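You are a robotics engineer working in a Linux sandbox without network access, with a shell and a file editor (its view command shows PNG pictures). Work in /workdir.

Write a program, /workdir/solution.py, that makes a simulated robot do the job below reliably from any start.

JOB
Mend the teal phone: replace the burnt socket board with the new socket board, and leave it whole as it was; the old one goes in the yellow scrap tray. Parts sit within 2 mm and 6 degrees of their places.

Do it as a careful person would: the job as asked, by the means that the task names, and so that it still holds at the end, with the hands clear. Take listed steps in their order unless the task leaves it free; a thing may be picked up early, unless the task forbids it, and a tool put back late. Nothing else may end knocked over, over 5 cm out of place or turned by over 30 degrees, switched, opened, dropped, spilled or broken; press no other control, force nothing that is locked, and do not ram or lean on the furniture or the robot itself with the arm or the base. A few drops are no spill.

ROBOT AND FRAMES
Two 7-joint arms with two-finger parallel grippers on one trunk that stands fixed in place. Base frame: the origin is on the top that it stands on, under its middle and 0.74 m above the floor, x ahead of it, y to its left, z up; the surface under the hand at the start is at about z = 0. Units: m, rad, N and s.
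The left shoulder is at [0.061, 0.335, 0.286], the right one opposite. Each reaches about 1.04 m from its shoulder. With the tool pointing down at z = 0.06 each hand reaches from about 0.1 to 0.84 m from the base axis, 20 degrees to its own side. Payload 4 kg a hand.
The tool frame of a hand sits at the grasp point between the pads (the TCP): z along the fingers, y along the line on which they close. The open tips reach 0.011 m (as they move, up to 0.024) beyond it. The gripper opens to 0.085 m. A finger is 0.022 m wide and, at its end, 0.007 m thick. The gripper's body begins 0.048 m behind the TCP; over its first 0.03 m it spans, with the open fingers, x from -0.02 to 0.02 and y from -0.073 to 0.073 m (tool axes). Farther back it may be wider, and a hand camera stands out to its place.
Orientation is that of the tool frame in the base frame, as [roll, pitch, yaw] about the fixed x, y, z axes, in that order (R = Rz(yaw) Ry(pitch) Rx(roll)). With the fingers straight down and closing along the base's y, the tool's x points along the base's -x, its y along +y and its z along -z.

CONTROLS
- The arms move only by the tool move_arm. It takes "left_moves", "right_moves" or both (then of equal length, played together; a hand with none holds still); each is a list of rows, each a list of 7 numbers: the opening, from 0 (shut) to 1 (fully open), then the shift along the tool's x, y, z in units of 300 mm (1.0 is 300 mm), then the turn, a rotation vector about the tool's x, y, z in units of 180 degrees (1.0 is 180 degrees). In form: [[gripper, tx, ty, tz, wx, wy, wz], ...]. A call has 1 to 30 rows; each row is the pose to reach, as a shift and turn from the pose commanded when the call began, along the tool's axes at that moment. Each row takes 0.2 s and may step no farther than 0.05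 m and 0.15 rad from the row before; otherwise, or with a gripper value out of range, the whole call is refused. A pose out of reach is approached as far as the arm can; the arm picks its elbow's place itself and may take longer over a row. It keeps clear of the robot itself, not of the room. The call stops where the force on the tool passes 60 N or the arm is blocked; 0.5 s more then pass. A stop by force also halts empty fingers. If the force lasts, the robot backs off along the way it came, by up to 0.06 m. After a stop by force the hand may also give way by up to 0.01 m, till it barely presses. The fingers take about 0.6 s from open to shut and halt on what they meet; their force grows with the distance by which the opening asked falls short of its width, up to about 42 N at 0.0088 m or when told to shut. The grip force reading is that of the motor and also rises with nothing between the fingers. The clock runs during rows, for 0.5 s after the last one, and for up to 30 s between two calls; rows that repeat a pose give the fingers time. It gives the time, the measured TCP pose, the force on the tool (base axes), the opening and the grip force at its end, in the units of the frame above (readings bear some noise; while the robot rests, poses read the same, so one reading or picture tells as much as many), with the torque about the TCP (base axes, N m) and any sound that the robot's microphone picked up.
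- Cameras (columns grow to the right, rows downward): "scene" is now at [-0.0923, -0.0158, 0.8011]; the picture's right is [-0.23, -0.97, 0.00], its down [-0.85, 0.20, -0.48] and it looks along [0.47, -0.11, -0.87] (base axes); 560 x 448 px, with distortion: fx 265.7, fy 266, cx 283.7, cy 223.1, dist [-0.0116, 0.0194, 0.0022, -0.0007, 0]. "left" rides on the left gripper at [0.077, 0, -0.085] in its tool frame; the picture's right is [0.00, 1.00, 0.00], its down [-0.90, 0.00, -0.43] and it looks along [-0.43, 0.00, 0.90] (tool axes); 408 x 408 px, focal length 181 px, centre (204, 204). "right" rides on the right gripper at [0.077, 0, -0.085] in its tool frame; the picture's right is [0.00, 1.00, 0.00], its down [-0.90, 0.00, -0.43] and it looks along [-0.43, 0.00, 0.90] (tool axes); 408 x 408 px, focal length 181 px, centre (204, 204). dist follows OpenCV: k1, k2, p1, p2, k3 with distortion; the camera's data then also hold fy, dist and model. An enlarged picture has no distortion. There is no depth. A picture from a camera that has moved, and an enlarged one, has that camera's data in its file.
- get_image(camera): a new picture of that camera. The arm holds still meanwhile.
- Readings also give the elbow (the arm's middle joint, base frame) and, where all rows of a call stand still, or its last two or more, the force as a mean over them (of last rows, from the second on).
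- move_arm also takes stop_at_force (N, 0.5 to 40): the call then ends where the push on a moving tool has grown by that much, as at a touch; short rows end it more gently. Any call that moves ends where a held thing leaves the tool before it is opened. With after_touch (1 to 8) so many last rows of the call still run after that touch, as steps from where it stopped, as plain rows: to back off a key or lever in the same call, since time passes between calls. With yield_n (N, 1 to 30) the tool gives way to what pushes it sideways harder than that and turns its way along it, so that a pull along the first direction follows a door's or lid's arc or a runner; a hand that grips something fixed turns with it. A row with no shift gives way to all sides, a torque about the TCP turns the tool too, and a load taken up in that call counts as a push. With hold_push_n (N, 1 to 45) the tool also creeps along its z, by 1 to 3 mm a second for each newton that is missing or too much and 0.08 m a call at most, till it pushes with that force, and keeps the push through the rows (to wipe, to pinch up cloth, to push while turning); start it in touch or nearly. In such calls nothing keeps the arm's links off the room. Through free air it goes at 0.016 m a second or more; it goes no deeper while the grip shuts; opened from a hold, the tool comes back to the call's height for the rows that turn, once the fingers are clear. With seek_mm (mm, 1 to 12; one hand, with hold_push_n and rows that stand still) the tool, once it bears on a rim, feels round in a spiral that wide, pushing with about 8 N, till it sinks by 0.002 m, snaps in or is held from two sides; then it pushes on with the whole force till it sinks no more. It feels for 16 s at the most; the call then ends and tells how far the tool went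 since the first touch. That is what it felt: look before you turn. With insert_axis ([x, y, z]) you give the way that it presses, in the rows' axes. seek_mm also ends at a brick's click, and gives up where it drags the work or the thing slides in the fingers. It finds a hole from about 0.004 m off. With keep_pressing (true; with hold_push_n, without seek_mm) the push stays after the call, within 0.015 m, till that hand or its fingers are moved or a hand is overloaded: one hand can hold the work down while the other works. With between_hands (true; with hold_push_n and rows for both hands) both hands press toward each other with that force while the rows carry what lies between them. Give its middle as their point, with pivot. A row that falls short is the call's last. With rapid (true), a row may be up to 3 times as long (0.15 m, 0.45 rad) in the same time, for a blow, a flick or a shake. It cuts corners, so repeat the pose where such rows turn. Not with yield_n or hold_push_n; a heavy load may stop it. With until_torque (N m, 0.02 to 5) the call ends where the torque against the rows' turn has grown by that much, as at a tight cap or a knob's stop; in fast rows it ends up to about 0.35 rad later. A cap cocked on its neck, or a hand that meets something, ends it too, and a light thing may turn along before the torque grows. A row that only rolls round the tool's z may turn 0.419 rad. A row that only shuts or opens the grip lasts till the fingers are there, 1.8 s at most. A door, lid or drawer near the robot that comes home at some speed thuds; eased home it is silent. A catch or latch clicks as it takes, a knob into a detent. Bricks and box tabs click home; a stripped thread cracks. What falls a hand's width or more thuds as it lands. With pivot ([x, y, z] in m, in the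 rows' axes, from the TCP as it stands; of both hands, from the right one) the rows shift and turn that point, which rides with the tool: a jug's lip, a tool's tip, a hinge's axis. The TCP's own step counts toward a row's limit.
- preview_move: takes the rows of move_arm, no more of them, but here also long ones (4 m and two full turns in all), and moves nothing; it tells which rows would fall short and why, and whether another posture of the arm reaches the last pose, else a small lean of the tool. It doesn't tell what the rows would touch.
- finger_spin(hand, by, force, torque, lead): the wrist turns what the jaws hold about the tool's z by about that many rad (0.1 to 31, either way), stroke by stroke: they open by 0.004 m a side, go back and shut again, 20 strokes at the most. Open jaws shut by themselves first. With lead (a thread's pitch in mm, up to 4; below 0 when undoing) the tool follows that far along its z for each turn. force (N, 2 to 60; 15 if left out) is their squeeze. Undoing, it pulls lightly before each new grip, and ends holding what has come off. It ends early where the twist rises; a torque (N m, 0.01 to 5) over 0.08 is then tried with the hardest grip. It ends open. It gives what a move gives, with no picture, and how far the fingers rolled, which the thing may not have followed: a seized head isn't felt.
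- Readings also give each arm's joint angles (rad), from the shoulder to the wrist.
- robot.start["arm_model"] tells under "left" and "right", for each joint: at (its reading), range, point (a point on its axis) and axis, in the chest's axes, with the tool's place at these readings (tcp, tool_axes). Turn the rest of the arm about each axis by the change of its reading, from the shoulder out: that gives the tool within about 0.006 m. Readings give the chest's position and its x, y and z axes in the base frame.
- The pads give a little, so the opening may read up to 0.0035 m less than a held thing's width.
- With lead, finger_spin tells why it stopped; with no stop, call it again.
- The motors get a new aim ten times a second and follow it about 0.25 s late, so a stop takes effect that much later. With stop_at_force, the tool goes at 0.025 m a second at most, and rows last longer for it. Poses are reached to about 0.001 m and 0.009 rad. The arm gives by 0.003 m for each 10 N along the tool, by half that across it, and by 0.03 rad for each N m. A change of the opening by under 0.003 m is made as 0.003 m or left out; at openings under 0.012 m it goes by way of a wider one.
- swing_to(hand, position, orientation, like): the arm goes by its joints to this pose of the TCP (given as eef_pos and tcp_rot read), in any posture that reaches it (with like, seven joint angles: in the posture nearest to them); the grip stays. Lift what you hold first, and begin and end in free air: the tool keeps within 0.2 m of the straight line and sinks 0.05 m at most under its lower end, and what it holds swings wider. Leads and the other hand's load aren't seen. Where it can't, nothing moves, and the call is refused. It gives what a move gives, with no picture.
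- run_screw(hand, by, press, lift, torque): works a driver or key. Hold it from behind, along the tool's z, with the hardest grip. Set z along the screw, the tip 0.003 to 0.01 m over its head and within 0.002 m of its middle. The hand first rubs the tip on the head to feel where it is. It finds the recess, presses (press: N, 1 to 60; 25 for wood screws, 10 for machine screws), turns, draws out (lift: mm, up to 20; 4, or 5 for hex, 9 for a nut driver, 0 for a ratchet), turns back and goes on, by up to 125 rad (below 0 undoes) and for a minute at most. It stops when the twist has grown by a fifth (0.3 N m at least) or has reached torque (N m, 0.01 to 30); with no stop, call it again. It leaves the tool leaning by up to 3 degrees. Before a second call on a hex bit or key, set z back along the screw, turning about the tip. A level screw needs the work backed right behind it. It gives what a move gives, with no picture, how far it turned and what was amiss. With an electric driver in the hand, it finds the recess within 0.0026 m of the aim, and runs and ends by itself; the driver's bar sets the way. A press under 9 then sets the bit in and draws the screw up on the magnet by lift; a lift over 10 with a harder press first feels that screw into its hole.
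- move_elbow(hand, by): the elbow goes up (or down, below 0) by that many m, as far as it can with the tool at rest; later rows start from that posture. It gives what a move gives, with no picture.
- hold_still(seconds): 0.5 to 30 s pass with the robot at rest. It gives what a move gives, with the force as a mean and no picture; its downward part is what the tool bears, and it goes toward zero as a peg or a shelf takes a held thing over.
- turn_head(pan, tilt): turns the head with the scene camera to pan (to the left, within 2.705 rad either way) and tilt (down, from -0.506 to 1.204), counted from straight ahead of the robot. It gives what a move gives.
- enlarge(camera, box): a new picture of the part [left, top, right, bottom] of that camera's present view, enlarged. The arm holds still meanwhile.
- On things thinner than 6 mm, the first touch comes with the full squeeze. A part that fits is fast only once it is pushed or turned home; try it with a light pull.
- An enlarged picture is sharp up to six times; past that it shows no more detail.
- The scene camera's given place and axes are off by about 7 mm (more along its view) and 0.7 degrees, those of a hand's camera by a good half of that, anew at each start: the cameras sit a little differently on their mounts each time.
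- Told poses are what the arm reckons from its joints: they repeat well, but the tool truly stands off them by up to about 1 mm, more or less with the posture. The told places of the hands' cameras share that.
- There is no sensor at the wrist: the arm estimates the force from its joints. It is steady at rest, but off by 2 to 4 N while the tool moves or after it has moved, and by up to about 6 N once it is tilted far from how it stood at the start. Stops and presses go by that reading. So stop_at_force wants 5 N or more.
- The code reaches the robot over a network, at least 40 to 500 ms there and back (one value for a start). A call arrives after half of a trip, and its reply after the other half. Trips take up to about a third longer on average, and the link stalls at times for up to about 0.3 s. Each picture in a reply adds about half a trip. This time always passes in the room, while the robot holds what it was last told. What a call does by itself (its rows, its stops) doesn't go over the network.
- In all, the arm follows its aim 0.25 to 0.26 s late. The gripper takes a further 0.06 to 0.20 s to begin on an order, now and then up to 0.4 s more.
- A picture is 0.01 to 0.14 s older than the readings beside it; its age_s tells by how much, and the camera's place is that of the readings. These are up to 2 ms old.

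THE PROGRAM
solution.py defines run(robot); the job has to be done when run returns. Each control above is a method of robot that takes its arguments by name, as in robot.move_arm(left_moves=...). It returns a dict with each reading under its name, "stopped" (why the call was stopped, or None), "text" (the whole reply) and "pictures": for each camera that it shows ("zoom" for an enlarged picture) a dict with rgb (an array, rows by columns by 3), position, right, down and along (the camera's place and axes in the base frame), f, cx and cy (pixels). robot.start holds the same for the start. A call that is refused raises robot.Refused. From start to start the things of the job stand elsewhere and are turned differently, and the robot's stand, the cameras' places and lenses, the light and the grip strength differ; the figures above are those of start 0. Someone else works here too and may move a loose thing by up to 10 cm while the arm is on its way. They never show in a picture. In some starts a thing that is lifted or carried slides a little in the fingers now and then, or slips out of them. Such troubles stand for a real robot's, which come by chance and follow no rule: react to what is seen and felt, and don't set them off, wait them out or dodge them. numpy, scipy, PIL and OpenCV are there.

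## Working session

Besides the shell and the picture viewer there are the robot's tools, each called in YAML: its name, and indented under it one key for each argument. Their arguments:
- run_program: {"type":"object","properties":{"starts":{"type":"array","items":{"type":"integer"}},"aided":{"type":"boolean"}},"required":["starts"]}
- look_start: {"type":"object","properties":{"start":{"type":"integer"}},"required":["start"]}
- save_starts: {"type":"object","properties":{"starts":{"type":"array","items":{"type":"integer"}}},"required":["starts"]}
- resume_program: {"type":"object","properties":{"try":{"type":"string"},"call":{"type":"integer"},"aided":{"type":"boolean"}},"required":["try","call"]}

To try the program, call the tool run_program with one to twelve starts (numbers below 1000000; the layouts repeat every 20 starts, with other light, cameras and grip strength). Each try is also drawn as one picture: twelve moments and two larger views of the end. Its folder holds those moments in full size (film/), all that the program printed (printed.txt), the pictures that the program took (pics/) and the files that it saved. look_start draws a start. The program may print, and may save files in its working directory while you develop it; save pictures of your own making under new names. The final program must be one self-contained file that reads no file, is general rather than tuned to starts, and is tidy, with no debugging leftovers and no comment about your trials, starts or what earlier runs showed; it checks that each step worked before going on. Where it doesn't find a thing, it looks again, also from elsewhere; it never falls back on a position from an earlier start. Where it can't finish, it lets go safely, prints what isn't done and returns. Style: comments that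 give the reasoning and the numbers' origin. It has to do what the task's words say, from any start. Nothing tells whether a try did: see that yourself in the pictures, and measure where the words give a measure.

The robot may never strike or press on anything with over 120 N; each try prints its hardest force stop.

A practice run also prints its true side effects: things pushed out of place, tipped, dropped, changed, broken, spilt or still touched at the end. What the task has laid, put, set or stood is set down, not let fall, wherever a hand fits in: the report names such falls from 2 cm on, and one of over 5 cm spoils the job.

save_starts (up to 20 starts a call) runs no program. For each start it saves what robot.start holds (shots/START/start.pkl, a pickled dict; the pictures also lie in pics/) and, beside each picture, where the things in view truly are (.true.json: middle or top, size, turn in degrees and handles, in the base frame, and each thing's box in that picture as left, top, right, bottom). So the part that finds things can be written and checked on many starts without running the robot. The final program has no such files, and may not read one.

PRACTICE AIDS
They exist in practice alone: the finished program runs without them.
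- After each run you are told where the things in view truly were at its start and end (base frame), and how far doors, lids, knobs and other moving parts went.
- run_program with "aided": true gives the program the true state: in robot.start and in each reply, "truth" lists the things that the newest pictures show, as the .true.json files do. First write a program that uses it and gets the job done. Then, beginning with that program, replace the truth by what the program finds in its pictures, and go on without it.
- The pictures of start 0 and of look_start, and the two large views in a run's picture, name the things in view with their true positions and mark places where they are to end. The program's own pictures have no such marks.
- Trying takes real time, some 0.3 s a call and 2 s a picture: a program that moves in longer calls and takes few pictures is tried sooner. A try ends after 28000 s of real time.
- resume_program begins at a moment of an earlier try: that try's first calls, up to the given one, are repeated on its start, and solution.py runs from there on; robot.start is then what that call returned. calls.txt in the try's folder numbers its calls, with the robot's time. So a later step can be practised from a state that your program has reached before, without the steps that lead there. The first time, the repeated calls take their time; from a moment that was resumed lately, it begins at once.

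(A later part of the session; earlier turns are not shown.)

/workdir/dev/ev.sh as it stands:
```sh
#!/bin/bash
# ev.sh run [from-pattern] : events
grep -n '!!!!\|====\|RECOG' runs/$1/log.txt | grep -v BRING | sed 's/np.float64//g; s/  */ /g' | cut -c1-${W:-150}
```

```bash
cd /workdir; sed -n 900,1360p dev/sol.py
```

```text
        if part is not self.back and self.in_seat(part, 5 * MM, 5 * MM, 10 * DEG):
            self.check_phone(view)
        if self.on_parts_board(part):
            self.parts_board = levelled(T)
        return view

    def find(self, part):
        """Ends above the part, with its pose fresh from the view that it gives."""
        for guess in self.guesses(part):
            view = None if guess is None else self.spot(part, guess)
            if view is not None:
                return view
        raise Setback(f"the {part.name} isn't to be seen")

    def find_tray(self):
        for lookout in LOOKOUTS:
            self.tray.pose = self.scan(self.overlook(*lookout), self.tray, [TRAY_RIM])
            if self.tray.pose is not None:
                return
        raise Stuck("the scrap tray isn't to be seen")

    def check_phone(self, view):
        """Takes the open phone's pose anew, since the arm's own reckoning drifts by up to 1 mm."""
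        T, share = fit([(view, OPEN_PHONE)], self.phone, (1, 1, 0.5, 0.02, 0.02, 0.3))
        if share > GOOD_FIT:
            self.phone = levelled(T)

    def settle(self, part, view):
        """Makes the part's pose exact where it lies level, and on a support of known height.

        One picture tells a small part's height only to a millimetre or so.
        """
        bench = self.phone[2, 3] - PHONE_TOP
        if tilt_of(part.pose) > 4 * DEG:
            part.pose = raised(part.pose, max(bench - part.corners(part.pose)[:, 2].min(), 0))
            return
        heights = bench + part.size[2] + np.array([0.0, PEDESTAL])
        if self.in_seat(part, 4 * MM, 4 * MM, 8 * DEG):
            heights = np.array([(self.phone @ part.seat)[2, 3]])
        z = heights[abs(heights - part.pose[2, 3]).argmin()]
        part.pose = levelled(part.pose)
        if abs(z - part.pose[2, 3]) < 2 * MM:
            part.pose, _ = fit([self.sight(view, part.face)], at_height(part.pose, z),
                               (2, 2, 0.2, 0.05, 0.05, 2))

    # ------------------------------------------------------------ how a part lies

    def in_seat(self, part, aside, above, angle):
        off = inverse(self.phone @ part.seat) @ part.pose
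        return (part.face is part.faces[0] and np.linalg.norm(off[:2, 3]) < aside
                and off[2, 3] < above and np.linalg.norm(turn_of(off)) < angle)

    def is_home(self, part):
        return part.fitted and self.in_seat(part, 1.5 * MM, 1.4 * MM, 4 * DEG)

    def on_mat(self, part):
        return (part.pose[2, 3] < part.size[2] + 3.5 * MM and tilt_of(part.pose) < 5 * DEG
                and not overlap(part.corners(part.pose), carry(self.phone, PLATE)))

    def on_parts_board(self, part):
        return (part is self.new and tilt_of(part.pose) < 3 * DEG
                and abs(part.pose[2, 3] - part.size[2] - PEDESTAL) < 2.5 * MM)

    def in_tray(self, part):
        return part.face is BOARD_ON_YELLOW and part.pose[2, 3] < TRAY_RIM - 8 * MM

    # ------------------------------------------------------------ getting ready

    def get_ready(self):
        """Gives the arms roomy postures, moves the left one aside and balances the colours."""
        for hand in (self.left, self.hand):
            # The hands start just above a leaflet, which leans away from them.
            hand.shift((-0.03, 0, 0.35 - hand.at[2, 3]))
        self.left.swing(LEFT_READY, LEFT_POSTURE)
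        self.left.move(LEFT_ASIDE)
        self.hand.swing(RIGHT_READY, RIGHT_POSTURE)
        self.hand.travel(flat(*LOOKOUTS[0], LOOKOUT_HEIGHT) @ DOWN, FULL_OPENING)
        rgb = self.picture()["rgb"]
        # The mat fills most of the picture's upper middle, so it is the median there.
        height, width = rgb.shape[:2]
        self.gain = MAT / np.median(rgb[:height * 2 // 5, width // 6:-width // 6], (0, 1))

    def map_bench(self):
        """Maps the mat, and notes where the phone, the tray and the new board roughly are."""
        heights = {self.back: PHONE_TOP, self.tray: TRAY_RIM, self.new: PEDESTAL + 3 * MM}
        for lookout in LOOKOUTS:
            views = self.overlook(*lookout)
            self.overview = self.overview or views[0]
            for thing, z in heights.items():
                if thing.pose is None:
                    thing.pose = self.scan(views, thing, [z])
            if all(thing.pose is not None for thing in heights):
                break
        if self.back.pose is None:
            raise Stuck("the teal phone isn't to be seen")
        self.parts_board = self.new.pose
        self.draw_map()

    def draw_map(self):
        self.mat = Mat(self.overview)
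        # The margins take in the holder and the parts board, and the lookout's slant.
        for thing, margin in ((self.back, 0.04), (self.tray, 0.025), (self.new, 0.045)):
            if thing.pose is not None:
                self.mat.paint(self.mat.tall, thing.corners(thing.pose, margin), 0)

    def calibrate(self):
        """Measures how the camera truly sits, from the fingers' outline against bare mat."""
        # The camera looks ahead at a slant, so the mat behind the pads lies farther on.
        backdrop, tried = block((-12, 95), (-42, 42)), []
        for _ in range(3):
            spot = self.mat.free_spot([backdrop], GRIPPER, YAWS, BENCH, ["right"], tried)
            if spot is None:
                break
            self.hand.travel(at_height(spot, EMPTY_HEIGHT) @ DOWN, 0.058)
            self.hand.lower(0.05, 0.01, 10)
            pairs = []
            for opening in (0.058, 0.04, 0.024):
                self.hand.fingers(opening)
                picture = self.picture(self.box_around(self.hand.at[:3, 3], opening / 2 + 0.022))
                pads = finger_pads(self.hand.width).moved(inverse(told_camera(picture)) @ self.hand.at)
                pairs.append((View(picture, np.eye(4), self.gain), pads))
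            # The camera's told place is off by about 4 mm and 0.4 degrees.
            T, share = fit(pairs, np.eye(4), (4, 4, 4, 0.4, 0.4, 0.4), (10, 8, 5, 3, 1.5, 0.8, 0.6))
            if share > GOOD_FIT:
                self.correction = inverse(T)
                self.overview.camera = self.overview.camera @ self.correction
                self.draw_map()
                return
            tried.append(carry(spot, backdrop / 4))
        raise Stuck("the fingers can't be made out in the hand camera")

    def find_phone(self):
        self.find(self.back)
        self.phone = levelled(self.back.pose)
        self.speaker.pose, self.burnt.pose = (self.phone @ p.seat for p in (self.speaker, self.burnt))

    # ------------------------------------------------------------ finding room

    def obstacles(self, part):
        """The corners of the other things of the job, as they now lie."""
        bodies = [carry(self.phone, body) for body in HOLDER]
        if self.parts_board is not None:
            bodies += [carry(self.parts_board, body) for body in PARTS_BOARD]
        return bodies + [thing.corners(thing.pose, 1 * MM)
                         for thing in (self.back, self.speaker, self.burnt, self.new, self.tray)
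                         if thing is not part and thing.pose is not None]

    def relief(self, part):
        """A function that tells how deep points lie in the bench or in anything but this part."""
        heights = np.float32(self.mat.tall) * SAFE_HEIGHT
        for corners in sorted(self.obstacles(part), key=lambda corners: corners[:, 2].max()):
            self.mat.paint(heights, corners, corners[:, 2].max())
        if self.tray.pose is not None:
            self.mat.paint(heights, self.tray.corners(self.tray.pose, -7 * MM), TRAY_FLOOR)
        return lambda points: heights[self.mat.cells(points[..., 0], points[..., 1])] - points[..., 2]

    def has_room(self, part, grip, depth):
        return tilt_of(grip.tool) < 40 * DEG and all(
            depth(carry(grip.tool, gripper_points(opening))).max() < grip.slack
            for opening in grip.width + np.linspace(0, 2 * part.gap, 4))

    def way_out(self, part, depth):
        """The direction and the length of the shift that gives the planned grip the most room."""
        lying = at_height(levelled(part.pose), part.size[2])
        needed = np.vstack([carry(lying, grid(part.corners(np.eye(4), 2 * MM), 9)),
                            carry(workable(lying @ part.grip), gripper_points(part.opening))])
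        ways = np.array([flat(0, 0, 0, yaw)[:3, 0] for yaw in np.arange(0, 360, 15) * DEG])
        lengths = np.arange(5, 36, 5) * MM
        depths = depth(needed + ways[:, None, None] * lengths[:, None, None])
        crowding = np.clip(depths - 1.5 * MM, 0, 0.02).sum(2)
        # Summed along each way, so that none leads across something else.
        best = crowding.sum(1).argmin()
        return ways[best], lengths[crowding[best].argmin()] + 4 * MM

    def wipe(self, part, depth):
        """Shifts the part toward more room with the shut fingers.

        They push it from behind if they fit there. Else they press on it as far back
        as they can and draw it along, since they grip it better than the mat does.
        """
        way, length = self.way_out(part, depth)
        corners = part.corners(part.pose)
        rear, top = ((corners - part.pose[:3, 3]) @ way).min(), corners[:, 2].max()
        # The fingers' narrow sides lead, 11 mm ahead of the TCP, and so does the camera if it can.
        yaw = np.arctan2(-way[1], -way[0])
        for ahead in [rear - 13 * MM, *np.arange(rear - 3 * MM, 3 * MM, 2 * MM)]:
            x, y, _ = part.pose[:3, 3] + way * ahead
            tool = workable(flat(x, y, tip_reach(0), yaw) @ DOWN)
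            behind = ahead < rear - 11 * MM
            if depth(carry(tool, gripper_points(0))).max() < top - (FIRM_EDGE if behind else 0):
                break
        hand = self.hand
        hand.travel(at_height(tool, EMPTY_HEIGHT), 0.0)
        hand.lower(tool[2, 3], 2 * MM, 6)
        if not behind:
            # The arm's give makes this a push of 6 N.
            hand.shift((0, 0, -2 * MM))
        # Sliding on over its far edge, the fingers could tip it up.
        length = min(length, 0.025)
        hand.shift(way * length, 3 * MM, stop_at_force=20)
        part.pose, part.astray = pose(way * length) @ part.pose, True

    # ------------------------------------------------------------ handling

    def take(self, part):
        """Picks the part up, or else gives it room; tells whether it is held as planned."""
        grip = planned = part.planned_grip()
        if not (part.parked or self.on_parts_board(part) or self.in_seat(part, 5 * MM, 5 * MM, 10 * DEG)):
            depth = self.relief(part)
            grips = [g for g in [planned, *part.makeshift_grips()] if self.has_room(part, g, depth)]
            if part.misses < min(len(grips), 2):
                grip = grips[part.misses]
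            else:
                part.wipes, part.misses = part.wipes + 1, 0
                # The map may be wrong, so every third time the planned grip is tried all the same.
                if part.wipes % 3:
                    self.wipe(part, depth)
                    return False
        part.parked, part.misses = False, part.misses + 1
        self.grasp(part, grip)
        if grip is planned:
            self.check_grip(part)
        self.hand.held, part.fitted, part.wipes, part.misses = part, False, 0, 0
        # The arm gives by 3 mm for 10 N, so 12 mm is a pull of up to 40 N on the catches.
        self.hand.shift((0, 0, 12 * MM), 1.5 * MM)
        return grip is planned

    def grasp(self, part, grip):
        hand, tool = self.hand, grip.tool
        hand.travel(at_height(tool, max(EMPTY_HEIGHT, tool[2, 3] + 0.02)), grip.width + 2 * part.gap)
        if not hand.move(raised(tool, 7 * MM), 0.01, stop_at_force=10):
            raise Setback(f"the fingers didn't get down to the {part.name}")
        hand.move(raised(tool, 4 * MM), 2 * MM, stop_at_force=8)
        if hand.lower(tool[2, 3], 2 * MM, 7) > grip.slack:
            raise Setback(f"the fingers met something above the {part.name}")
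        if not hand.squeeze(grip.width):
            raise Setback(f"the fingers missed the {part.name}")
        hand.hold = inverse(hand.at) @ part.pose

    def check_grip(self, part):
        """Measures how the part lies in the fingers; gives the view of what is around it."""
        hand = self.hand
        expected = hand.at @ hand.hold
        view = self.look(self.box_around(expected[:3, 3] - (0, 0, 4 * MM), part.radius + 0.018))
        sight = self.sight(view, part.face)
        _, rough = search(*sight, expected[:3, 3], 0.012, [yaw_of(expected)], 0.7 * MM)
        # Flat pads fix y, roll and yaw; the part can only slide in x and z, and pitch.
        T, share = max((fit([sight], start, (3, 1, 0.6, 1, 2, 1))
                        for start in (expected, rough)), key=lambda found: found[1])
        if share < GOOD_FIT:
            raise Setback(f"the {part.name} isn't to be made out in the fingers")
        hand.hold = inverse(hand.at) @ T
        return view.without(part.corners(T))

    def park(self, part):
        """Lays the held part level on bare mat, where the planned grip can take it again."""
        hand = self.left if self.left.held else self.hand
        tool = inverse(hand.hold)
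        tool = flat(0, 0, 0, -yaw_of(tool)) @ tool
        tool[:3, 3] = 0, 0, CARRY_HEIGHT
        lying = tool @ hand.hold
        hands = [np.eye(4), levelled(lying @ part.grip)]
        y = part.opening / 2 / MM + 10
        low = [part.corners(lying)] + [carry(T, block((-12, 12), (-y, y))) for T in hands]
        high = [carry(T, body) for T in hands for body in GRIPPER]
        yaws = [yaw for yaw in YAWS if abs(wrap(yaw + yaw_of(lying))) < MOST_YAW]
        taken = self.obstacles(part)
        for _ in range(4):
            spot = self.mat.free_spot(low, high, yaws, hand.at[:2, 3], {hand.side, "right"}, taken)
            if spot is None:
                break
            hand.travel(spot @ tool)
            if hand.set_down(0.0):
                hand.let_go()
                part.parked = True
                return
            taken.append(carry(spot, low[0]))
        raise Setback(f"no place on the mat took the {part.name}")

    def over_tray(self):
        """The tool's pose over the tray's middle: closing along its length, or fit to lean."""
        x, y = self.tray.pose[:2, 3]
        away = np.array([x, y]) - SHOULDERS["right"]
        yaw = wrap(yaw_of(self.tray.pose), np.pi)
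        if np.linalg.norm(away) < TOO_CLOSE:
            yaw = np.arctan2(away[1], away[0])
        return in_reach(flat(x, y, CARRY_HEIGHT, yaw) @ DOWN)

    def scrap(self, part):
        """Sets the held board down in the tray, which may have been moved meanwhile."""
        tray = self.tray
        for _ in range(4):
            self.hand.travel(self.over_tray())
            score, seen = search(self.look(), TRAY, tray.pose[:3, 3], 0.13, tray.yaws(), 1.5 * MM)
            if score < 0.4:
                tray.pose = None
                raise Setback("the scrap tray has gone from its place")
            moved, tray.pose = np.linalg.norm(seen[:2, 3] - tray.pose[:2, 3]), seen
            if moved < 0.01 and self.hand.set_down(TRAY_FLOOR):
                self.hand.let_go()
                part.face = BOARD_ON_YELLOW
                return
        raise Setback("the burnt board didn't get down into the tray")

    def check_square(self, part):
        """A part goes into its seat only if it is held about as planned."""
        off = part.grip @ self.hand.hold
        if (abs(off[0, 3]) > max(4 * MM, part.size[0] / 8) or abs(off[2, 3]) > 3.5 * MM
                or np.linalg.norm(turn_of(off)) > 7 * DEG):
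            raise Setback(f"the {part.name} sits askew in the fingers")

    def insert(self, part):
        """Lowers the held part into its seat and lets go of it."""
        hand = self.hand
        self.check_square(part)
        self.hand.travel(at_height(self.phone @ part.seat @ part.grip, CARRY_HEIGHT))
        # The pins take a board that is up to 1.2 mm off, so the retries step by 0.9 mm.
        for nudge in [(0, 0), (0, 0), (0.9, 0), (-0.9, 0), (0, 0.9), (0, -0.9)]:
            hand.move(raised(self.phone @ part.seat @ part.grip, 9 * MM), 0.01, stop_at_force=10)
            view = self.check_grip(part)
            self.check_square(part)
            if part is not self.back:
                self.check_phone(view)
            lies = levelled(DOWN @ hand.hold)
            tool = self.phone @ part.seat @ flat(*np.multiply(nudge, MM), 0) @ inverse(lies) @ DOWN
            # The board's pins stand 3.7 mm high, so it is lined up just above them.
            hand.move(raised(tool, 5 * MM), 2 * MM, stop_at_force=8)
            hand.move(at_height(tool, hand.aim[2, 3] - 1 * MM), 2 * MM, stop_at_force=8)
            hand.lower(tool[2, 3] - 1.5 * MM, 1.2 * MM, 6)
            # Catches hold a part 1.2 mm up; on a rim or on the pins' points it stays 3 mm up.
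            tips = hand.at[2, 3] - tip_reach(hand.width)
            if (hand.at[2, 3] - tool[2, 3] < (2.2 if part.thumb is not None else 1.5) * MM
                    or part is self.new and tips < self.phone[2, 3] - BODY_RIM + 0.8 * MM):
                hand.let_go()
                return
        raise Setback(f"the {part.name} doesn't go into its seat")

    def press_home(self, part):
        """Presses with the shut fingertips, since in the grip the part would slide first."""
        hand = self.hand
        if self.spot(part, part.pose) is None or not self.in_seat(part, 1.5 * MM, 2.6 * MM, 4 * DEG):
            raise Setback(f"the {part.name} doesn't lie in its seat")
        touch = self.phone @ part.seat @ part.thumb
        self.hand.travel(at_height(touch, EMPTY_HEIGHT))
        hand.fingers(0.0)
        hand.move(raised(touch, 4 * MM), 0.01, stop_at_force=10)
        # The arm gives by 3 mm for 10 N; such catches take 45 N at the most.
        for depth in (3, 5.5, 8, 10.5, 13):
            hand.move(raised(touch, -depth * MM), 1.5 * MM)
            if "snap" in hand.heard:
                hand.move(raised(touch, 10 * MM), 0.005)
                return
        hand.move(raised(touch, 10 * MM), 0.005)
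        raise Setback(f"the {part.name} didn't snap home")

    def fit_in(self, part):
        self.insert(part)
        if part.thumb is not None:
            self.press_home(part)
        part.fitted = True

    def turn_over(self, part):
        """Passes the held part to the left hand, which takes its other side and lays it down."""
        right, left = self.hand, self.left
        right.travel(RIGHT_READY)
        right.move(OFFER)
        # The hands point at each other and close crosswise. Each arm may be 1 mm
        # off, so the left fingertips go 3 mm past the part.
        width = part.size[0]
        tool = right.at @ pose(right.hold[:3, 3] + (0, 0, tip_reach(width) - 3 * MM),
                               np.array([1, -1, 0]) * np.pi / np.sqrt(2))
        clear = tool @ pose((0, 0, -0.08))
        left.travel(clear, width + 14 * MM)
        try:
            left.move(tool @ pose((0, 0, -0.015)), 0.02)
            left.move(tool, 3 * MM, stop_at_force=12)
            if left.squeeze(width):
                upright = right.at @ right.hold @ pose((0, 0, -part.size[2]), (0, np.pi, 0))
                right.let_go()
                left.held, left.hold, part.face = part, inverse(left.at) @ upright, part.faces[0]
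            else:
                left.fingers(width + 14 * MM)
            left.move(clear, 0.02)
            left.move(LEFT_READY)
            self.withdraw(left)
        finally:
            left.move(LEFT_READY)
            left.move(LEFT_ASIDE)
            right.move(RIGHT_READY)
        self.withdraw(right)

    def withdraw(self, hand):
        """Frees the hand without dropping anything, and lifts it clear."""
        try:
            if hand.held:
                self.park(hand.held)
        except Setback:
            pass
        if hand.held:
            part, hand.held = hand.held, None
            hand.lower(0.02, 2 * MM, 6)
            part.pose = levelled(hand.at @ hand.hold)
        if hand.at[2, 3] < CARRY_HEIGHT - 5 * MM:
            hand.fingers(min(max(hand.opening, hand.width + 6 * MM), FULL_OPENING))
        hand.shift((0, 0, max(EMPTY_HEIGHT - hand.at[2, 3], 0)), 0.01)

    def bring(self, part, put, is_there):
        """Takes the part from wherever it is and puts it away, till it is seen to be there."""
        for _ in range(20):
            try:
                if part is self.burnt and self.tray.pose is None:
                    self.find_tray()
                view = self.find(part)
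                if is_there(part):
                    return
                self.settle(part, view)
                as_planned = self.take(part)
                if not self.hand.held:
                    continue
                if put != self.fit_in:
                    put(part)
                elif not as_planned:
                    self.park(part)
                elif part.face is not part.faces[0]:
                    self.turn_over(part)
                else:
                    self.fit_in(part)
            except Setback as setback:
                print(f"Trying again: {setback}.")
                self.withdraw(self.hand)
                if isinstance(setback, Cramped):
                    self.hand.shift((0, 0, max(0.2 - self.hand.at[2, 3], 0)))
                    self.hand.move(RIGHT_READY)
                    self.hand.swing(RIGHT_READY, RIGHT_POSTURE)
        raise Stuck(f"the {part.name} couldn't be brought to its place")


def run(robot):
    job = Job(robot)
    steps = [("get the arms ready", job.get_ready),
             ("map the bench", job.map_bench),
             ("measure the hand camera", job.calibrate),
             ("find the phone", job.find_phone),
             ("take the back off", lambda: job.bring(job.back, job.park, job.on_mat)),
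             ("take the loudspeaker out", lambda: job.bring(job.speaker, job.park, job.on_mat)),
             ("put the burnt board in the tray", lambda: job.bring(job.burnt, job.scrap, job.in_tray)),
             ("set the new board on its pins", lambda: job.bring(job.new, job.fit_in, job.is_home)),
             ("snap the loudspeaker in", lambda: job.bring(job.speaker, job.fit_in, job.is_home)),
             ("snap the back on", lambda: job.bring(job.back, job.fit_in, job.is_home))]
    try:
        while steps:
            steps[0][1]()
            steps.pop(0)
        print("The phone is mended.")
    except (Setback, Stuck, robot.Refused) as trouble:
        print(f"Stopped: {trouble}. Not done: {'; '.join(name for name, _ in steps)}.")
        job.withdraw(job.hand)
    job.hand.shift((0, 0, max(0.18 - job.hand.at[2, 3], 0)))
```

```bash
cd /workdir; dev/ev.sh 032_start8 | head -60; cat dev/hook.py; cat dev/e_drop.py
```

```text
86:==== DROP phone back at [ 0.32 -0.09 0.07] [ 323.9 -148.1 65.3] [([0.323, -0.155, 0.009], -92.0, 10)]
87:!!!! the phone back slipped out of the fingers
99: RECOG phone back 0 [ 322.23 -155.68 10.12 10.48 -1.13 -1.23]
111:!!!! WIPE phone back [ 322.9 -154.61 13.18 9.7 0.78 -1.97]
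117:!!!! by [ 0. -25.] tips at 13 [0.3 1.3 1.9]
129: RECOG phone back 0 [ 323.23 -172.18 7.95 -0.68 1.3 -0.34]
174:==== DROP loudspeaker at [ 0.28 -0.09 0.07] [256.7 -53.5 65.7] [([0.257, -0.036, 0.01], -112.0, 19)]
175:!!!! the loudspeaker slipped out of the fingers
190: RECOG loudspeaker 0 [255.3 -36.29 13.13 -21.26 -16.85 -18.55]
202:!!!! MAKESHIFT loudspeaker [255. -38. 14. -18. -4. -20.] grip [-14. 0. 15. -0. -0. -0.] 0.046
208:!!!! the fingers missed the loudspeaker
235: RECOG loudspeaker 0 [260.04 -34.06 5.52 -12.53 -15.26 -23.54]
247:!!!! MAKESHIFT loudspeaker [258. -33. 14. -17. -4. -27.] grip [ 0. -8. 13. 16. -16. 89.] 0.03
304:==== DROP burnt board at [ 0.27 -0.09 0.07] [235.6 -92.6 65.6] [([0.215, -0.087, 0.002], -143.0, 180)]
305:!!!! the burnt board slipped out of the fingers
323: RECOG burnt board 1 [214.06 -87.23 1.37 5.4 3.01 -52.64]
336:!!!! WIPE burnt board [213.55 -87.47 2.53 0. 0. -53.2 ]
341:!!!! by [ 0. -25.] tips at 15 [0.2 0. 1.9]
359: RECOG burnt board 1 [213.25 -87.39 3.73 -1.17 -4.3 -53.16]
372:!!!! WIPE burnt board [213.57 -87.34 2.55 0. 0. -53.27]
377:!!!! by [ 0. -25.] tips at 15 [ 2.1 -0.6 0.1]
395: RECOG burnt board 1 [213.71 -87.24 2.76 0.95 -0.23 -53.08]
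410:!!!! the fingers didn't get down to the burnt board
424:!!!! WIPE burnt board [213.68 -87.46 2.55 0. 0. -53.74]
430:!!!! by [ -6.47 -24.15] tips at 3 [0.1 1.6 5.7]
448: RECOG burnt board 1 [ 207.95 -110.21 2.01 1.95 2.11 -52.72]
461:!!!! WIPE burnt board [ 207.4 -110.33 2.54 0. 0. -53.31]
467:!!!! by [ 0. -24.] tips at -0 [-0.3 4.4 7. ]
485: RECOG burnt board 1 [ 208.47 -132.78 3.52 -0.68 -0.33 -83.95]
500:!!!! the fingers didn't get down to the burnt board
514:!!!! WIPE burnt board [ 208.43 -132.81 2.52 0. 0. -83.85]
518:!!!! by [ 6.21 -23.18] tips at -1 [ 0.3 -1.2 0.3]
531: RECOG burnt board 1 [ 213.93 -150.32 2.28 -0.43 -0.48 -75.21]
539:!!!! MAKESHIFT burnt board [ 213. -151. 3. 0. 0. -75.] grip [ 7. 0. 20. -0. -9. 0.] 0.04
599:==== DROP new board at [0.28 0.09 0.07] [274.4 -34.3 65.3] [([0.267, -0.032, 0.006], -70.0, 166)]
600:!!!! the new board slipped out of the fingers
615: RECOG new board 1 [ 266.74 -31.79 6.64 3.12 -17.6 -159.02]
627:!!!! WIPE new board [ 267.19 -31.17 7.34 1.54 -19.01 -159.27]
633:!!!! by [ 0. 25.] tips at 9 [ 2.1 0.1 -0.8]
648: RECOG new board 1 [ 267.15 -17.91 0.9 -2.42 -1.18 -159.58]
661:!!!! WIPE new board [ 266.95 -17.67 2.52 -0.01 -0. -159.17]
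667:!!!! by [ 4.92 18.35] tips at 3 [ 0.6 -3.5 9.4]
682: RECOG new board 1 [ 271.47 -0.68 2.02 -4.47 0.31 -158.46]
721:!!!! TURN OVER
733:!!!! TURN OVER
854:!!!! the new board doesn't go into its seat
982:!!!! the new board doesn't go into its seat
1110:!!!! the new board doesn't go into its seat
1241:!!!! the new board doesn't go into its seat
1370:!!!! the new board doesn't go into its seat
1499:!!!! the new board doesn't go into its seat
1628:!!!! the new board doesn't go into its seat
1757:!!!! the new board doesn't go into its seat
1887:!!!! the new board doesn't go into its seat
2018:!!!! the new board doesn't go into its seat
2149:!!!! the new board doesn't go into its seat
2277:!!!! the new board doesn't go into its seat
2406:!!!! the new board doesn't go into its seat
2535:!!!! the new board doesn't go into its seat
2665:!!!! the new board doesn't go into its seat


# ======== DEV HOOK
import pickle as _pk, time as _time, sys as _sys
np.set_printoptions(precision=2, suppress=True, linewidth=220)
_LOG = open('log.txt', 'w')
def _log(*a): print(*a, file=_LOG, flush=True)
def _six(T): return np.r_[T[:3, 3] / MM, turn_of(T) / DEG]
def _who(n=2):
    f = _sys._getframe(n); names = []
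    while f and len(names) < 3:
        if f.f_code.co_name not in ('move', 'shift', '<genexpr>', '<listcomp>', '<lambda>', 'w', 'picture', 'look'): names.append(f.f_code.co_name)
        f = f.f_back
    return '<'.join(names)
class _Robot:
    def __init__(s, r): s._r = r; s.start = r.start; s.Refused = r.Refused; s.n = 0; s.pics = []
    def __getattr__(s, name):
        fn = getattr(s._r, name)
        def w(**k):
            r = fn(**k); s.n += 1
            extra = [l[:170] for l in r['text'].split('\n') if 'reach' in l or not l.startswith(('left', 'right', 'chest', 'head pan', 'time', 'stops so far'))]
            if name in ('move_arm', 'swing_to'):
                sd = 'left' if 'left_moves' in k or k.get('hand') == 'left' else 'right'
                if name == 'swing_to' or sd == 'left' or 'out of reach' in r['text']: extra = [sd, r[sd + '_joint angles'], r[sd + '_elbow']] + extra
                R = Rotation.from_euler('xyz', r[sd + '_tcp_rot']).as_matrix() @ DOWN[:3, :3]
                _log(s.n, 't%.0f' % r['time'], _who(), np.array(r[sd + '_eef_pos']) * 1000, np.degrees(Rotation.from_matrix(R).as_rotvec()).round(1), 'F', np.array(r[sd + '_force']), 'w%.1f' % (r[sd + '_grip_width'] * 1000), 'g%.0f' % r[sd + '_gripper_force'], *extra)
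            else:
                _log(s.n, 'PIC', _who(), k.get('box'))
                for t in r.get('truth', []):
                    if 'centre' in t and any(w in t['name'] for w in ('socket', 'phone', 'speaker', 'tray')): _log('      truth', t['name'], t['centre'], t['yaw'], t['tilt'])
            return r
        return w
_fit = fit
def fit(pairs, start, spread, *a):
    T, q = _fit(pairs, start, spread, *a)
    if 'recognise' not in _who(): _log('    fit', _who(), 'q%.2f' % q, _six(T), 'd', _six(inverse(start) @ T))
    return T, q
_search = search
def search(*a):
    s, T = _search(*a); _log('    search', _who(), '%.2f' % s, _six(T)); return s, T
_look = Job.look
_PICS = []
def look(self, box=None):
    v = _look(self, box)
    _PICS.append(dict(n=self.robot.n, who=_who(), rgb=np.clip(v.rgb, 0, 255).astype(np.uint8), clear=v.clear > 0, camera=v.camera, f=v.f, centre=v.centre, at=self.hand.at, width=self.hand.width, phone=self.phone))
    return v
Job.look = look
_grip = Job.check_grip
def check_grip(self, part):
    try: return _grip(self, part)
    finally: _log('    hold off nominal', _six(part.grip @ self.hand.hold))
Job.check_grip = check_grip
_withdraw = Job.withdraw
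def withdraw(self, hand):
    _log('!!!!', _sys.exc_info()[1] or 'TURN OVER'); _withdraw(self, hand)
Job.withdraw = withdraw
_recognise = Job.recognise
def recognise(self, part, near, **k):
    T = _recognise(self, part, near, **k); _log('    RECOG', part.name, part.faces.index(part.face), None if T is None else _six(T)); return T
Job.recognise = recognise
_wipe = Job.wipe
def wipe(self, part, depth):
    p = part.pose; _log('!!!! WIPE', part.name, _six(p)); _wipe(self, part, depth); _log('!!!!   by', (part.pose - p)[:2, 3] / MM, 'tips at %.0f' % ((self.hand.at[2, 3] - tip_reach(0)) / MM), self.hand.force)
Job.wipe = wipe
_grasp = Job.grasp
def grasp(self, part, grip):
    if not np.allclose(grip.tool, part.planned_grip().tool): _log('!!!! MAKESHIFT', part.name, _six(part.pose).round(), 'grip', _six(inverse(part.pose) @ grip.tool @ DOWN).round(), grip.width)
    _grasp(self, part, grip)
Job.grasp = grasp
_init = Job.__init__
_JOBS = []
def __init__(self, robot):
    _init(self, robot); _JOBS.append(self)
Job.__init__ = __init__
_run = run
def run(robot):
    try: _run(_Robot(robot))
    finally: _dump()
def _dump():
    _pk.dump(_PICS, open('views.pkl', 'wb')); j = _JOBS[0]
    _pk.dump(dict(correction=j.correction, gain=j.gain, mount=j.mount, phone=j.phone, mat=j.mat and vars(j.mat)), open('state.pkl', 'wb'))

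# ==== experiment: lets go of the carried part at a random row, once per carry
_RNG = []
_plan = dict(rows=None)
_bring = Job.bring
def bring(self, part, put, is_there):
    if not _RNG: _RNG.append(np.random.default_rng(int(abs(self.whole['position'][0] * 1e7)) % 100003 + SEED))
    _plan['rows'] = _RNG[0].uniform(0.005, 0.13 if part is not self.new else 0.19) if _RNG[0].random() < CHANCE.get(part.name, 0) else None
    _log('==== BRING', part.name, put.__name__, _plan)
    _bring(self, part, put, is_there)
Job.bring = bring
_getattr = _Robot.__getattr__
def _ga(s, name):
    w = _getattr(s, name)
    if name != 'move_arm': return w
    def mv(**k):
        j = _JOBS[0] if _JOBS else None
        if j and j.hand.held and 'right_moves' in k and _plan['rows'] is not None:
            rows = k['right_moves']; d = np.linalg.norm(rows[-1][1:4]) * 0.3
            if d > _plan['rows']:
                n = max(1, int(np.ceil(len(rows) * _plan['rows'] / d))); f = _plan['rows'] / d * len(rows) / n
                rows = [[r[0], *(np.array(r[1:]) * f).tolist()] for r in rows[:n]]
                _plan['rows'] = None
                w(**{**k, 'right_moves': rows})
                w(right_moves=[[(j.hand.gripped + 0.004) / 0.085, 0, 0, 0, 0, 0, 0]] * 2)
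                r = w(right_moves=[[rows[0][0], 0, 0, 0, 0, 0, 0]]); r['stopped'] = 'emulated'
                t = [t for t in s._r.get_image(camera='right')['truth'] if 'centre' in t and j.hand.held.name.split()[0] in t['name']]
                _log('==== DROP', j.hand.held.name, 'at', j.hand.at[:3, 3].round(3), np.array(r['right_eef_pos']) * 1000, [(x['centre'], x['yaw'], x['tilt']) for x in t])
                return r
            _plan['rows'] -= d
        return w(**k)
    return mv
_Robot.__getattr__ = _ga
SEED = 0
CHANCE = {'phone back': 1, 'loudspeaker': 1, 'burnt board': 1, 'new board': 1}
```

```bash
cd /workdir; sed -n 682,856p runs/032_start8/log.txt | grep -v 'truth \(phone\|teal\|yellow\|scrap\|burnt\|loud\)' | cut -c1-190 | head -130
```

```text
    RECOG new board 1 [ 271.47   -0.68    2.02   -4.47    0.31 -158.46]
238 t376 mv<travel<spot [271.1  -1.  119.9] [ 0.4 -0.2 21.5] F [ 1.5  0.9 -0.9] w48.4 g0
239 t378 mv<travel<spot [271.2  -1.4  74.7] [-0.2 -0.  21.4] F [1.2 1.6 1.4] w48.4 g0
240 PIC spot<find<bring [161, 165, 245, 249]
      truth new socket board [0.272, -0.001, 0.002] -69.0 180
    search spot<find<bring 1.00 [ 272.07   -0.78    2.02   -0.     -0.   -158.54]
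    fit spot<find<bring q1.00 [ 271.62   -0.33    2.36   -4.52   -0.66 -158.66] d [-0.25 -0.28  0.35  0.67 -0.16 -0.22]
    fit spot<find<bring q1.00 [ 271.65   -0.32    2.29   -4.29   -0.83 -158.74] d [ 0.23 -0.59  0.28  0.01 -3.1  -0.26]
    fit settle<bring<bring q1.00 [ 271.52   -0.36    2.53   -0.01   -0.   -158.77] d [ 0.1  -0.01 -0.1  -0.   -0.01 -0.05]
241 t379 mv<travel<grasp [271.2  -0.6  75. ] [-0.2 -0.2 21.4] F [2.5 0.9 0.9] w48.4 g0
242 t382 mv<grasp<grasp [271.3  -0.7  28.3] [ 0.2  0.4 21.4] F [ 0.7 -0.8  2.3] w48.4 g0
243 t383 mv<grasp<grasp [271.4  -1.   25.6] [ 0.2 -0.1 20.9] F [0.9 0.1 4.6] w48.4 g0
244 t384 mv<lower<grasp [271.9   0.1  21.6] [ 0.2 -0.1 20.9] F [1.5 0.1 0.9] w48.4 g0
245 t385 mv<fingers<squeeze [271.8   0.   22.3] [ 0.1 -0.1 20.9] F [ 2.6 -1.6  3.6] w40.2 g40
246 PIC check_grip<check_grip<take [144, 180, 258, 294]
      truth new socket board [0.272, 0.0, 0.002] -69.0 180
    search check_grip<check_grip<take 0.75 [ 271.42    0.24    2.53   -0.     -0.   -158.77]
    fit check_grip<check_grip<take q1.00 [ 271.79   -0.26    2.4    -2.67   -0.41 -158.74] d [-0.29 -0.   -0.14 -0.06 -1.91  0.01]
    fit check_grip<check_grip<take q1.00 [ 271.58    0.3     2.39   -2.65   -0.41 -158.75] d [-0.17 -0.   -0.14 -0.06 -1.9   0.  ]
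    hold off nominal [  -0.14   -0.27   -0.96   -3.18   -0.06 -179.62]
247 t387 mv<take<bring [271.7  -0.1  33.6] [ 0.2 -0.1 20.9] F [ 1.2  2.3 -0.6] w40.2 g40
248 t389 mv<travel<turn_over [271.3  -0.8  66.1] [ 0.2 -0.2 20.9] F [0.6 0.5 0. ] w40.2 g40
249 t392 mv<travel<turn_over [ 330.4 -149.4  350.6] [-0.1  0.3  0.3] F [ 2.1 -0.8  0.4] w40.2 g40
250 t396 mv<turn_over<bring [ 321.3 -279.6  330.5] [ 79.   86.9 -55.6] F [ 0.4  3.4 -0.2] w40.2 g40
251 t400 mv<travel<turn_over [ 309.  -166.3  372. ] [-69.8  -3.    4.7] F [0.3 1.4 0.6] w28.1 g0 left [-0.243, 0.644, -1.456, 2.129, 0.087, -0.19, 2.178] [0.2978, 0.3999, 0.6261]
252 t401 mv<turn_over<bring [ 315.9 -227.9  350. ] [-70.1  -3.    4.5] F [ 1.5 -0.7  2.1] w28.1 g0 left [0.033, 0.688, -1.248, 2.025, 0.03, -0.262, 2.236] [0.322, 0.331, 0.615]
253 t403 mv<turn_over<bring [ 317.7 -240.7  344.8] [-70.1  -3.    4.7] F [0.3 0.8 1.6] w28.1 g0 left [0.086, 0.698, -1.208, 2.0, 0.028, -0.272, 2.238] [0.3261, 0.3169, 0.612]
254 t404 mv<fingers<squeeze [ 317.7 -240.6  344.8] [-70.1  -3.    4.7] F [0.3 0.6 1.8] w13.7 g40 left [0.086, 0.698, -1.208, 2.0, 0.028, -0.274, 2.238] [0.3261, 0.3169, 0.612]
255 t405 mv<fingers<let_go [ 321.4 -279.3  330.5] [ 79.3  86.4 -55.9] F [ 0.6  2.8 -0.4] w48.0 g0
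256 t407 mv<turn_over<bring [ 309.6 -166.3  371.8] [-69.9  -3.1   4.6] F [-0.7 -1.8  1.1] w13.7 g40 left [-0.244, 0.648, -1.454, 2.131, 0.094, -0.192, 2.175] [0.2982, 0.4007, 0.6248]
257 t409 mv<turn_over<bring [329.  150.  349.4] [-0.1  0.3  0. ] F [ 2.2 -1.9  0.2] w13.7 g40 left [-0.604, 0.293, -1.504, 1.662, 0.288, 1.466, 2.211] [0.149, 0.4049, 0.69]
!!!! TURN OVER
258 t411 mv<travel<park [371.7  77.6 119.7] [-2.  -0.1  0.1] F [-0.6 -2.3 -0.4] w13.7 g40 left [0.003, 0.686, -0.988, 1.936, 0.716, 0.89, 1.787] [0.3222, 0.3369, 0.6149]
259 t414 mv<travel<park [372.1  77.7  66.1] [-2.1 -0.   0.2] F [ 1.1 -0.7  1.1] w13.7 g40 left [0.075, 0.768, -0.874, 1.988, 0.836, 0.761, 1.693] [0.349, 0.3159, 0.592]
260 t416 mv<lower<set_down [372.1  77.5  28.8] [-2.  -0.   0.1] F [ 2.3 -0.6  0.8] w13.7 g40 left [0.131, 0.829, -0.785, 2.011, 0.927, 0.674, 1.621] [0.3649, 0.2969, 0.5739]
261 t418 mv<lower<set_down [372.3  77.1  24.6] [-2.1 -0.   0.2] F [ 2.  -0.7  0.5] w13.7 g40 left [0.138, 0.836, -0.777, 2.012, 0.937, 0.663, 1.613] [0.367, 0.2951, 0.5709] stopped in row 5 
262 t419 mv<lower<set_down [372.4  77.2  24.5] [-2.  -0.1  0.2] F [ 1.6 -0.4  3.6] w13.7 g40 left [0.14, 0.836, -0.775, 2.011, 0.937, 0.665, 1.613] [0.3667, 0.294, 0.571]
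263 t420 mv<fingers<let_go [372.3  77.3  24.5] [-2.1 -0.   0.2] F [ 2.2 -0.2 -0.1] w48.0 g0 left [0.138, 0.836, -0.777, 2.012, 0.937, 0.663, 1.613] [0.367, 0.2949, 0.5709]
264 t421 mv<fingers<withdraw [372.3  77.3  24.5] [-2.1 -0.   0.2] F [ 2.2 -0.2 -0.2] w53.8 g0 left [0.138, 0.836, -0.775, 2.012, 0.937, 0.663, 1.613] [0.367, 0.2949, 0.5709]
265 t423 mv<withdraw<withdraw [372.5  77.6  73. ] [-2.1 -0.   0.2] F [ 2.4 -1.4 -1.9] w53.8 g0 left [0.066, 0.757, -0.887, 1.981, 0.817, 0.777, 1.709] [0.3451, 0.3191, 0.5949]
266 t425 mv<turn_over<bring [331.  150.7 348.8] [-0.2 -0.1  0. ] F [ 1.2 -0.6 -0.3] w53.8 g0 left [-0.613, 0.272, -1.484, 1.667, 0.274, 1.45, 2.241] [0.141, 0.4011, 0.6931]
267 t428 mv<turn_over<bring [351.5 399.8 349.6] [-0.   0.2 -0. ] F [ 1.5 -1.  -0.7] w53.8 g0 left [-1.386, 0.63, -1.929, 1.721, 0.585, 1.656, 2.58] [0.0912, 0.571, 0.6291]
268 t432 mv<turn_over<bring [ 331.2 -149.7  350.3] [-0.4  0.1  0.1] F [1.2 0.3 1.7] w48.0 g0
!!!! TURN OVER
269 t433 mv<withdraw<withdraw [ 331.  -149.7  350.3] [-0.3  0.1  0. ] F [1.6 0.6 2.2] w48.0 g0
270 t436 mv<travel<spot [373.2  76.8 119.7] [ 0.1  0.3 89.7] F [ 0.3 -0.4  1. ] w48.0 g0
271 t439 mv<travel<spot [372.9  77.1  74.5] [-0.   0.2 89.6] F [0.8 0.  1.7] w48.0 g0
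272 PIC spot<find<bring [159, 165, 245, 251]
      truth new socket board [0.372, 0.08, 0.002] -175.0 0
    search spot<find<bring 0.77 [371.44  79.81   5.72   0.     0.    94.86]
    fit spot<find<bring q0.57 [371.41  79.38   4.97   2.87   7.08  93.68] d [ 2.97  0.84 -0.75  6.27  2.66  3.94]
    fit spot<find<bring q0.80 [371.19  81.2    3.21  -1.17   1.27  95.28] d [ 1.41  0.13 -2.51  0.13  1.53  0.43]
    fit settle<bring<bring q0.79 [371.19  81.44   2.64  -0.     0.    95.24] d [ 0.23 -0.02  0.   -0.    0.   -0.05]
273 t440 mv<travel<grasp [371.8  82.4  75.2] [-0.1 -0.5 95.2] F [ 2.3  0.6 -0.5] w48.0 g0
274 t442 mv<grasp<grasp [371.5  81.5  28.5] [ 0.2 -0.  95.1] F [-0.5  1.9  0.2] w48.0 g0
275 t443 mv<grasp<grasp [371.9  81.6  26.2] [ 0.2 -0.  95.1] F [0.6 1.2 0.4] w48.0 g0
276 t444 mv<lower<grasp [371.6  81.4  21.4] [ 0.2 -0.  95.1] F [1.9 0.  0.4] w48.0 g0
277 t445 mv<fingers<squeeze [372.   81.5  22.2] [ 0.2 -0.1 95.1] F [3.6 0.6 1.9] w40.2 g40
278 PIC check_grip<check_grip<take [146, 181, 260, 295]
      truth new socket board [0.372, 0.08, 0.002] -175.0 0
    search check_grip<check_grip<take 0.73 [371.09  81.34   2.64   0.     0.    95.24]
    fit check_grip<check_grip<take q0.79 [371.37  81.5    2.75  -0.98   0.81  95.33] d [ 0.05 -0.19  0.12 -0.06  1.13  0.09]
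    fit check_grip<check_grip<take q0.79 [371.37  81.5    2.76  -0.98   0.81  95.32] d [ 0.14 -0.29  0.12 -0.06  1.13  0.09]
    hold off nominal [-0.    0.59 -0.51 -0.15  1.3   0.24]
279 t447 mv<take<bring [371.7  81.3  33.3] [ 0.2 -0.  95.1] F [ 3.  -0.6  0.8] w40.2 g40
280 t449 mv<travel<insert [371.8  81.7  66.4] [ 0.2 -0.1 95.1] F [ 2.8 -0.1 -0.1] w40.2 g40
281 t452 mv<travel<insert [272.2 -90.2  65.3] [-0.  -0.5  0.3] F [ 1.6 -0.4  0.5] w40.2 g39
282 t453 mv<insert<fit_in [273.5 -90.3  59.3] [-0.1  0.1  0.3] F [-0.1  2.6 -0.1] w40.2 g40
283 PIC check_grip<check_grip<insert [145, 181, 259, 295]
      truth new socket board [0.272, -0.091, 0.039] 90.0 0
    search check_grip<check_grip<insert 0.70 [271.96 -89.84  39.85   0.     0.     0.56]
    fit check_grip<check_grip<insert q0.79 [271.81 -90.25  39.89  -0.17   1.51   0.43] d [-1.65 -0.49 -0.01  0.08  0.1  -0.13]
    fit check_grip<check_grip<insert q0.79 [271.83 -90.26  39.84  -0.02   1.11   0.51] d [-0.13 -0.42 -0.01 -0.01  1.11 -0.05]
    hold off nominal [-1.65  0.09 -0.48 -0.08  1.4   0.11]
    fit check_phone<insert<fit_in q0.87 [323.34 -89.7   34.55  -0.    -0.     0.01] d [ 0.07 -0.02 -0.09 -0.   -0.    0.01]
284 t454 mv<insert<fit_in [273.7 -89.9  56.1] [-0.1  0.1 -0.2] F [ 2.3  0.8 -0.5] w40.2 g40
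285 t455 mv<insert<fit_in [273.6 -89.9  54.9] [-0.1  0.1 -0.1] F [1.8 0.9 0.2] w40.2 g40
286 t456 mv<lower<insert [274.7 -89.8  53.9] [-0.1  0.1 -0.1] F [-0.2  1.2  0.6] w40.2 g40 stopped in row 4 (right hand): the force on the tool changed by as much as was asked; the commanded
287 t457 mv<insert<fit_in [271.6 -90.1  59. ] [ 0.  -0.4 -0.1] F [ 1.6  0.6 -0.1] w40.2 g40
288 PIC check_grip<check_grip<insert [143, 178, 259, 294]
      truth new socket board [0.271, -0.09, 0.039] 90.0 0
    search check_grip<check_grip<insert 0.70 [270.68 -90.1   39.57   0.     0.     0.02]
    fit check_grip<check_grip<insert q0.79 [270.3  -90.1   39.75   0.06   0.94   0.04] d [ 0.21 -0.11  0.18  0.11 -0.06  0.02]
    fit check_grip<check_grip<insert q0.79 [270.32 -90.11  39.72   0.09   0.66   0.06] d [-0.37 -0.01  0.14  0.09  0.66  0.04]
    hold off nominal [-1.44 -0.01 -0.3   0.04  1.34  0.13]
    fit check_phone<insert<fit_in q0.83 [323.18 -89.69  34.4   -0.    -0.     0.  ] d [-0.16  0.01 -0.15 -0.   -0.   -0.01]
289 t458 mv<insert<fit_in [273.2 -89.6  56.2] [-0.  -0.3 -0.1] F [ 0.7 -0.5  1.3] w40.2 g40
290 t459 mv<insert<fit_in [273.7 -89.8  54.8] [-0.1  0.1 -0.2] F [ 0.2 -1.9  2.6] w40.2 g40
291 t460 mv<lower<insert [273.6 -89.7  53.9] [-0.1  0.1 -0.1] F [2.4 0.7 0.4] w40.2 g39 stopped in row 5 (right hand): the force on the tool changed by as much as was asked; the commanded po
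292 t461 mv<insert<fit_in [272.3 -90.   59.2] [-0.1  0.1 -0.1] F [ 2.3 -0.3  0.7] w40.2 g40
293 PIC check_grip<check_grip<insert [143, 178, 259, 294]
      truth new socket board [0.272, -0.09, 0.038] 90.0 0
    search check_grip<check_grip<insert 0.70 [271.42 -90.14  39.96   0.     0.     0.04]
    fit check_grip<check_grip<insert q0.79 [271.05 -90.05  40.04   0.03   1.41   0.08] d [ 0.22 -0.01  0.08  0.08 -0.04  0.04]
    fit check_grip<check_grip<insert q0.79 [271.07 -90.05  39.99   0.05   1.02   0.1 ] d [-0.35  0.09  0.03  0.05  1.02  0.06]
    hold off nominal [-1.21 -0.02 -0.22  0.12  1.3   0.17]
    fit check_phone<insert<fit_in q0.84 [323.4  -89.62  34.67  -0.     0.     0.04] d [ 0.21  0.06  0.27 -0.    0.    0.04]
294 t462 mv<insert<fit_in [274.  -89.4  55.9] [ 0.5 -0.3 -0.1] F [ 1.9 -0.3  0.8] w40.2 g40
295 t463 mv<insert<fit_in [273.9 -89.4  54.8] [-0.1  0.1 -0.1] F [ 3.  -0.3  0.9] w40.2 g40
296 t464 mv<lower<insert [274.8 -89.1  54.1] [-0.1  0.1 -0.2] F [3.2 1.6 0.7] w40.2 g40 stopped in row 4 (right hand): the force on the tool changed by as much as was asked; the commanded po
297 t465 mv<insert<fit_in [272.  -90.8  59.9] [-0.  -0.4  0.4] F [2.1 0.6 0.9] w40.2 g40
298 PIC check_grip<check_grip<insert [143, 179, 259, 295]
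      truth new socket board [0.271, -0.091, 0.039] 90.0 0
    search check_grip<check_grip<insert 0.73 [270.12 -90.24  40.73   0.     0.     0.55]
    fit check_grip<check_grip<insert q0.79 [270.58 -90.52  40.34   0.3    1.15   0.42] d [-0.34  0.32 -0.4   0.22  0.25 -0.13]
    fit check_grip<check_grip<insert q0.79 [270.58 -90.51  40.32   0.23   0.91   0.39] d [ 0.45 -0.28 -0.4   0.24  0.91 -0.17]
    hold off nominal [-1.56  0.3  -0.61  0.34  1.55  0.04]
    fit check_phone<insert<fit_in q0.92 [323.22 -89.59  34.52  -0.    -0.     0.03] d [-0.18  0.03 -0.15 -0.   -0.   -0.01]
299 t466 mv<insert<fit_in [272.4 -89.4  55.5] [-0.1  0.2 -0.2] F [2.4 0.2 0.2] w40.2 g40
300 t467 mv<insert<fit_in [272.5 -89.5  54.8] [-0.1  0.2 -0.2] F [1.7 0.6 1.4] w40.2 g40
301 t468 mv<lower<insert [273.5 -89.7  53.9] [-0.1  0.2 -0.2] F [0.6 0.3 0.2] w40.2 g40 stopped in row 4 (right hand): the force on the tool changed by as much as was asked; the commanded po
302 t469 mv<insert<fit_in [271.6 -89.9  59.7] [ 0.  -0.3  0.3] F [0.5 0.  1.8] w40.2 g39
303 PIC check_grip<check_grip<insert [145, 179, 259, 293]
      truth new socket board [0.271, -0.09, 0.039] 90.0 0
    search check_grip<check_grip<insert 0.70 [270.74 -89.7   40.14   0.     0.     0.35]
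    fit check_grip<check_grip<insert q0.79 [270.55 -89.92  40.26   0.32   1.09   0.26] d [ 0.41 -0.33  0.13 -0.05 -0.17 -0.1 ]
    fit check_grip<check_grip<insert q0.79 [270.57 -89.91  40.23   0.08   0.77   0.12] d [-0.17 -0.21  0.09  0.08  0.77 -0.24]
    hold off nominal [-1.15 -0.03 -0.49  0.29  1.38 -0.06]
    fit check_phone<insert<fit_in q0.85 [323.42 -89.81  34.66  -0.    -0.     0.02] d [ 0.2  -0.22  0.14 -0.   -0.   -0.01]
304 t470 mv<insert<fit_in [273.2 -89.5  56.9] [ 0.  -0.3  0.3] F [ 1.  -0.5  1.7] w40.2 g40
305 t471 mv<insert<fit_in [273.2 -88.5  55.3] [ 0.  -0.3  0.3] F [2.1 0.2 1.1] w40.2 g40
306 t472 mv<lower<insert [273.4 -88.3  54.1] [ 0.  -0.3  0.3] F [1.2 0.2 2. ] w40.2 g39 stopped in row 3 (right hand): the force on the tool changed by as much as was asked; the commanded po
307 t473 mv<lower<insert [273.4 -88.3  54.1] [ 0.  -0.3  0.3] F [ 1.9 -0.1  2. ] w40.2 g40 stopped in row 3 (right hand): the force on the tool changed by as much as was asked; the commanded
308 t474 mv<insert<fit_in [272.9 -91.   59.6] [ 0.4  0.3 -0.2] F [ 1.7 -1.1  0.6] w40.2 g40
309 PIC check_grip<check_grip<insert [144, 180, 258, 294]
      truth new socket board [0.272, -0.091, 0.039] 90.0 0
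    search check_grip<check_grip<insert 0.72 [271.56 -91.    40.17   0.     0.    -0.27]
    fit check_grip<check_grip<insert q0.79 [271.22 -90.94  40.18   0.66   1.72  -0.14] d [-0.44 -0.04 -0.01 -0.02  0.06  0.12]
    fit check_grip<check_grip<insert q0.79 [271.25 -90.93  40.12   0.23   1.28  -0.39] d [-0.31  0.07 -0.05  0.23  1.28 -0.12]
    hold off nominal [-1.59 -0.07 -0.49  0.28  1.43  0.06]
```

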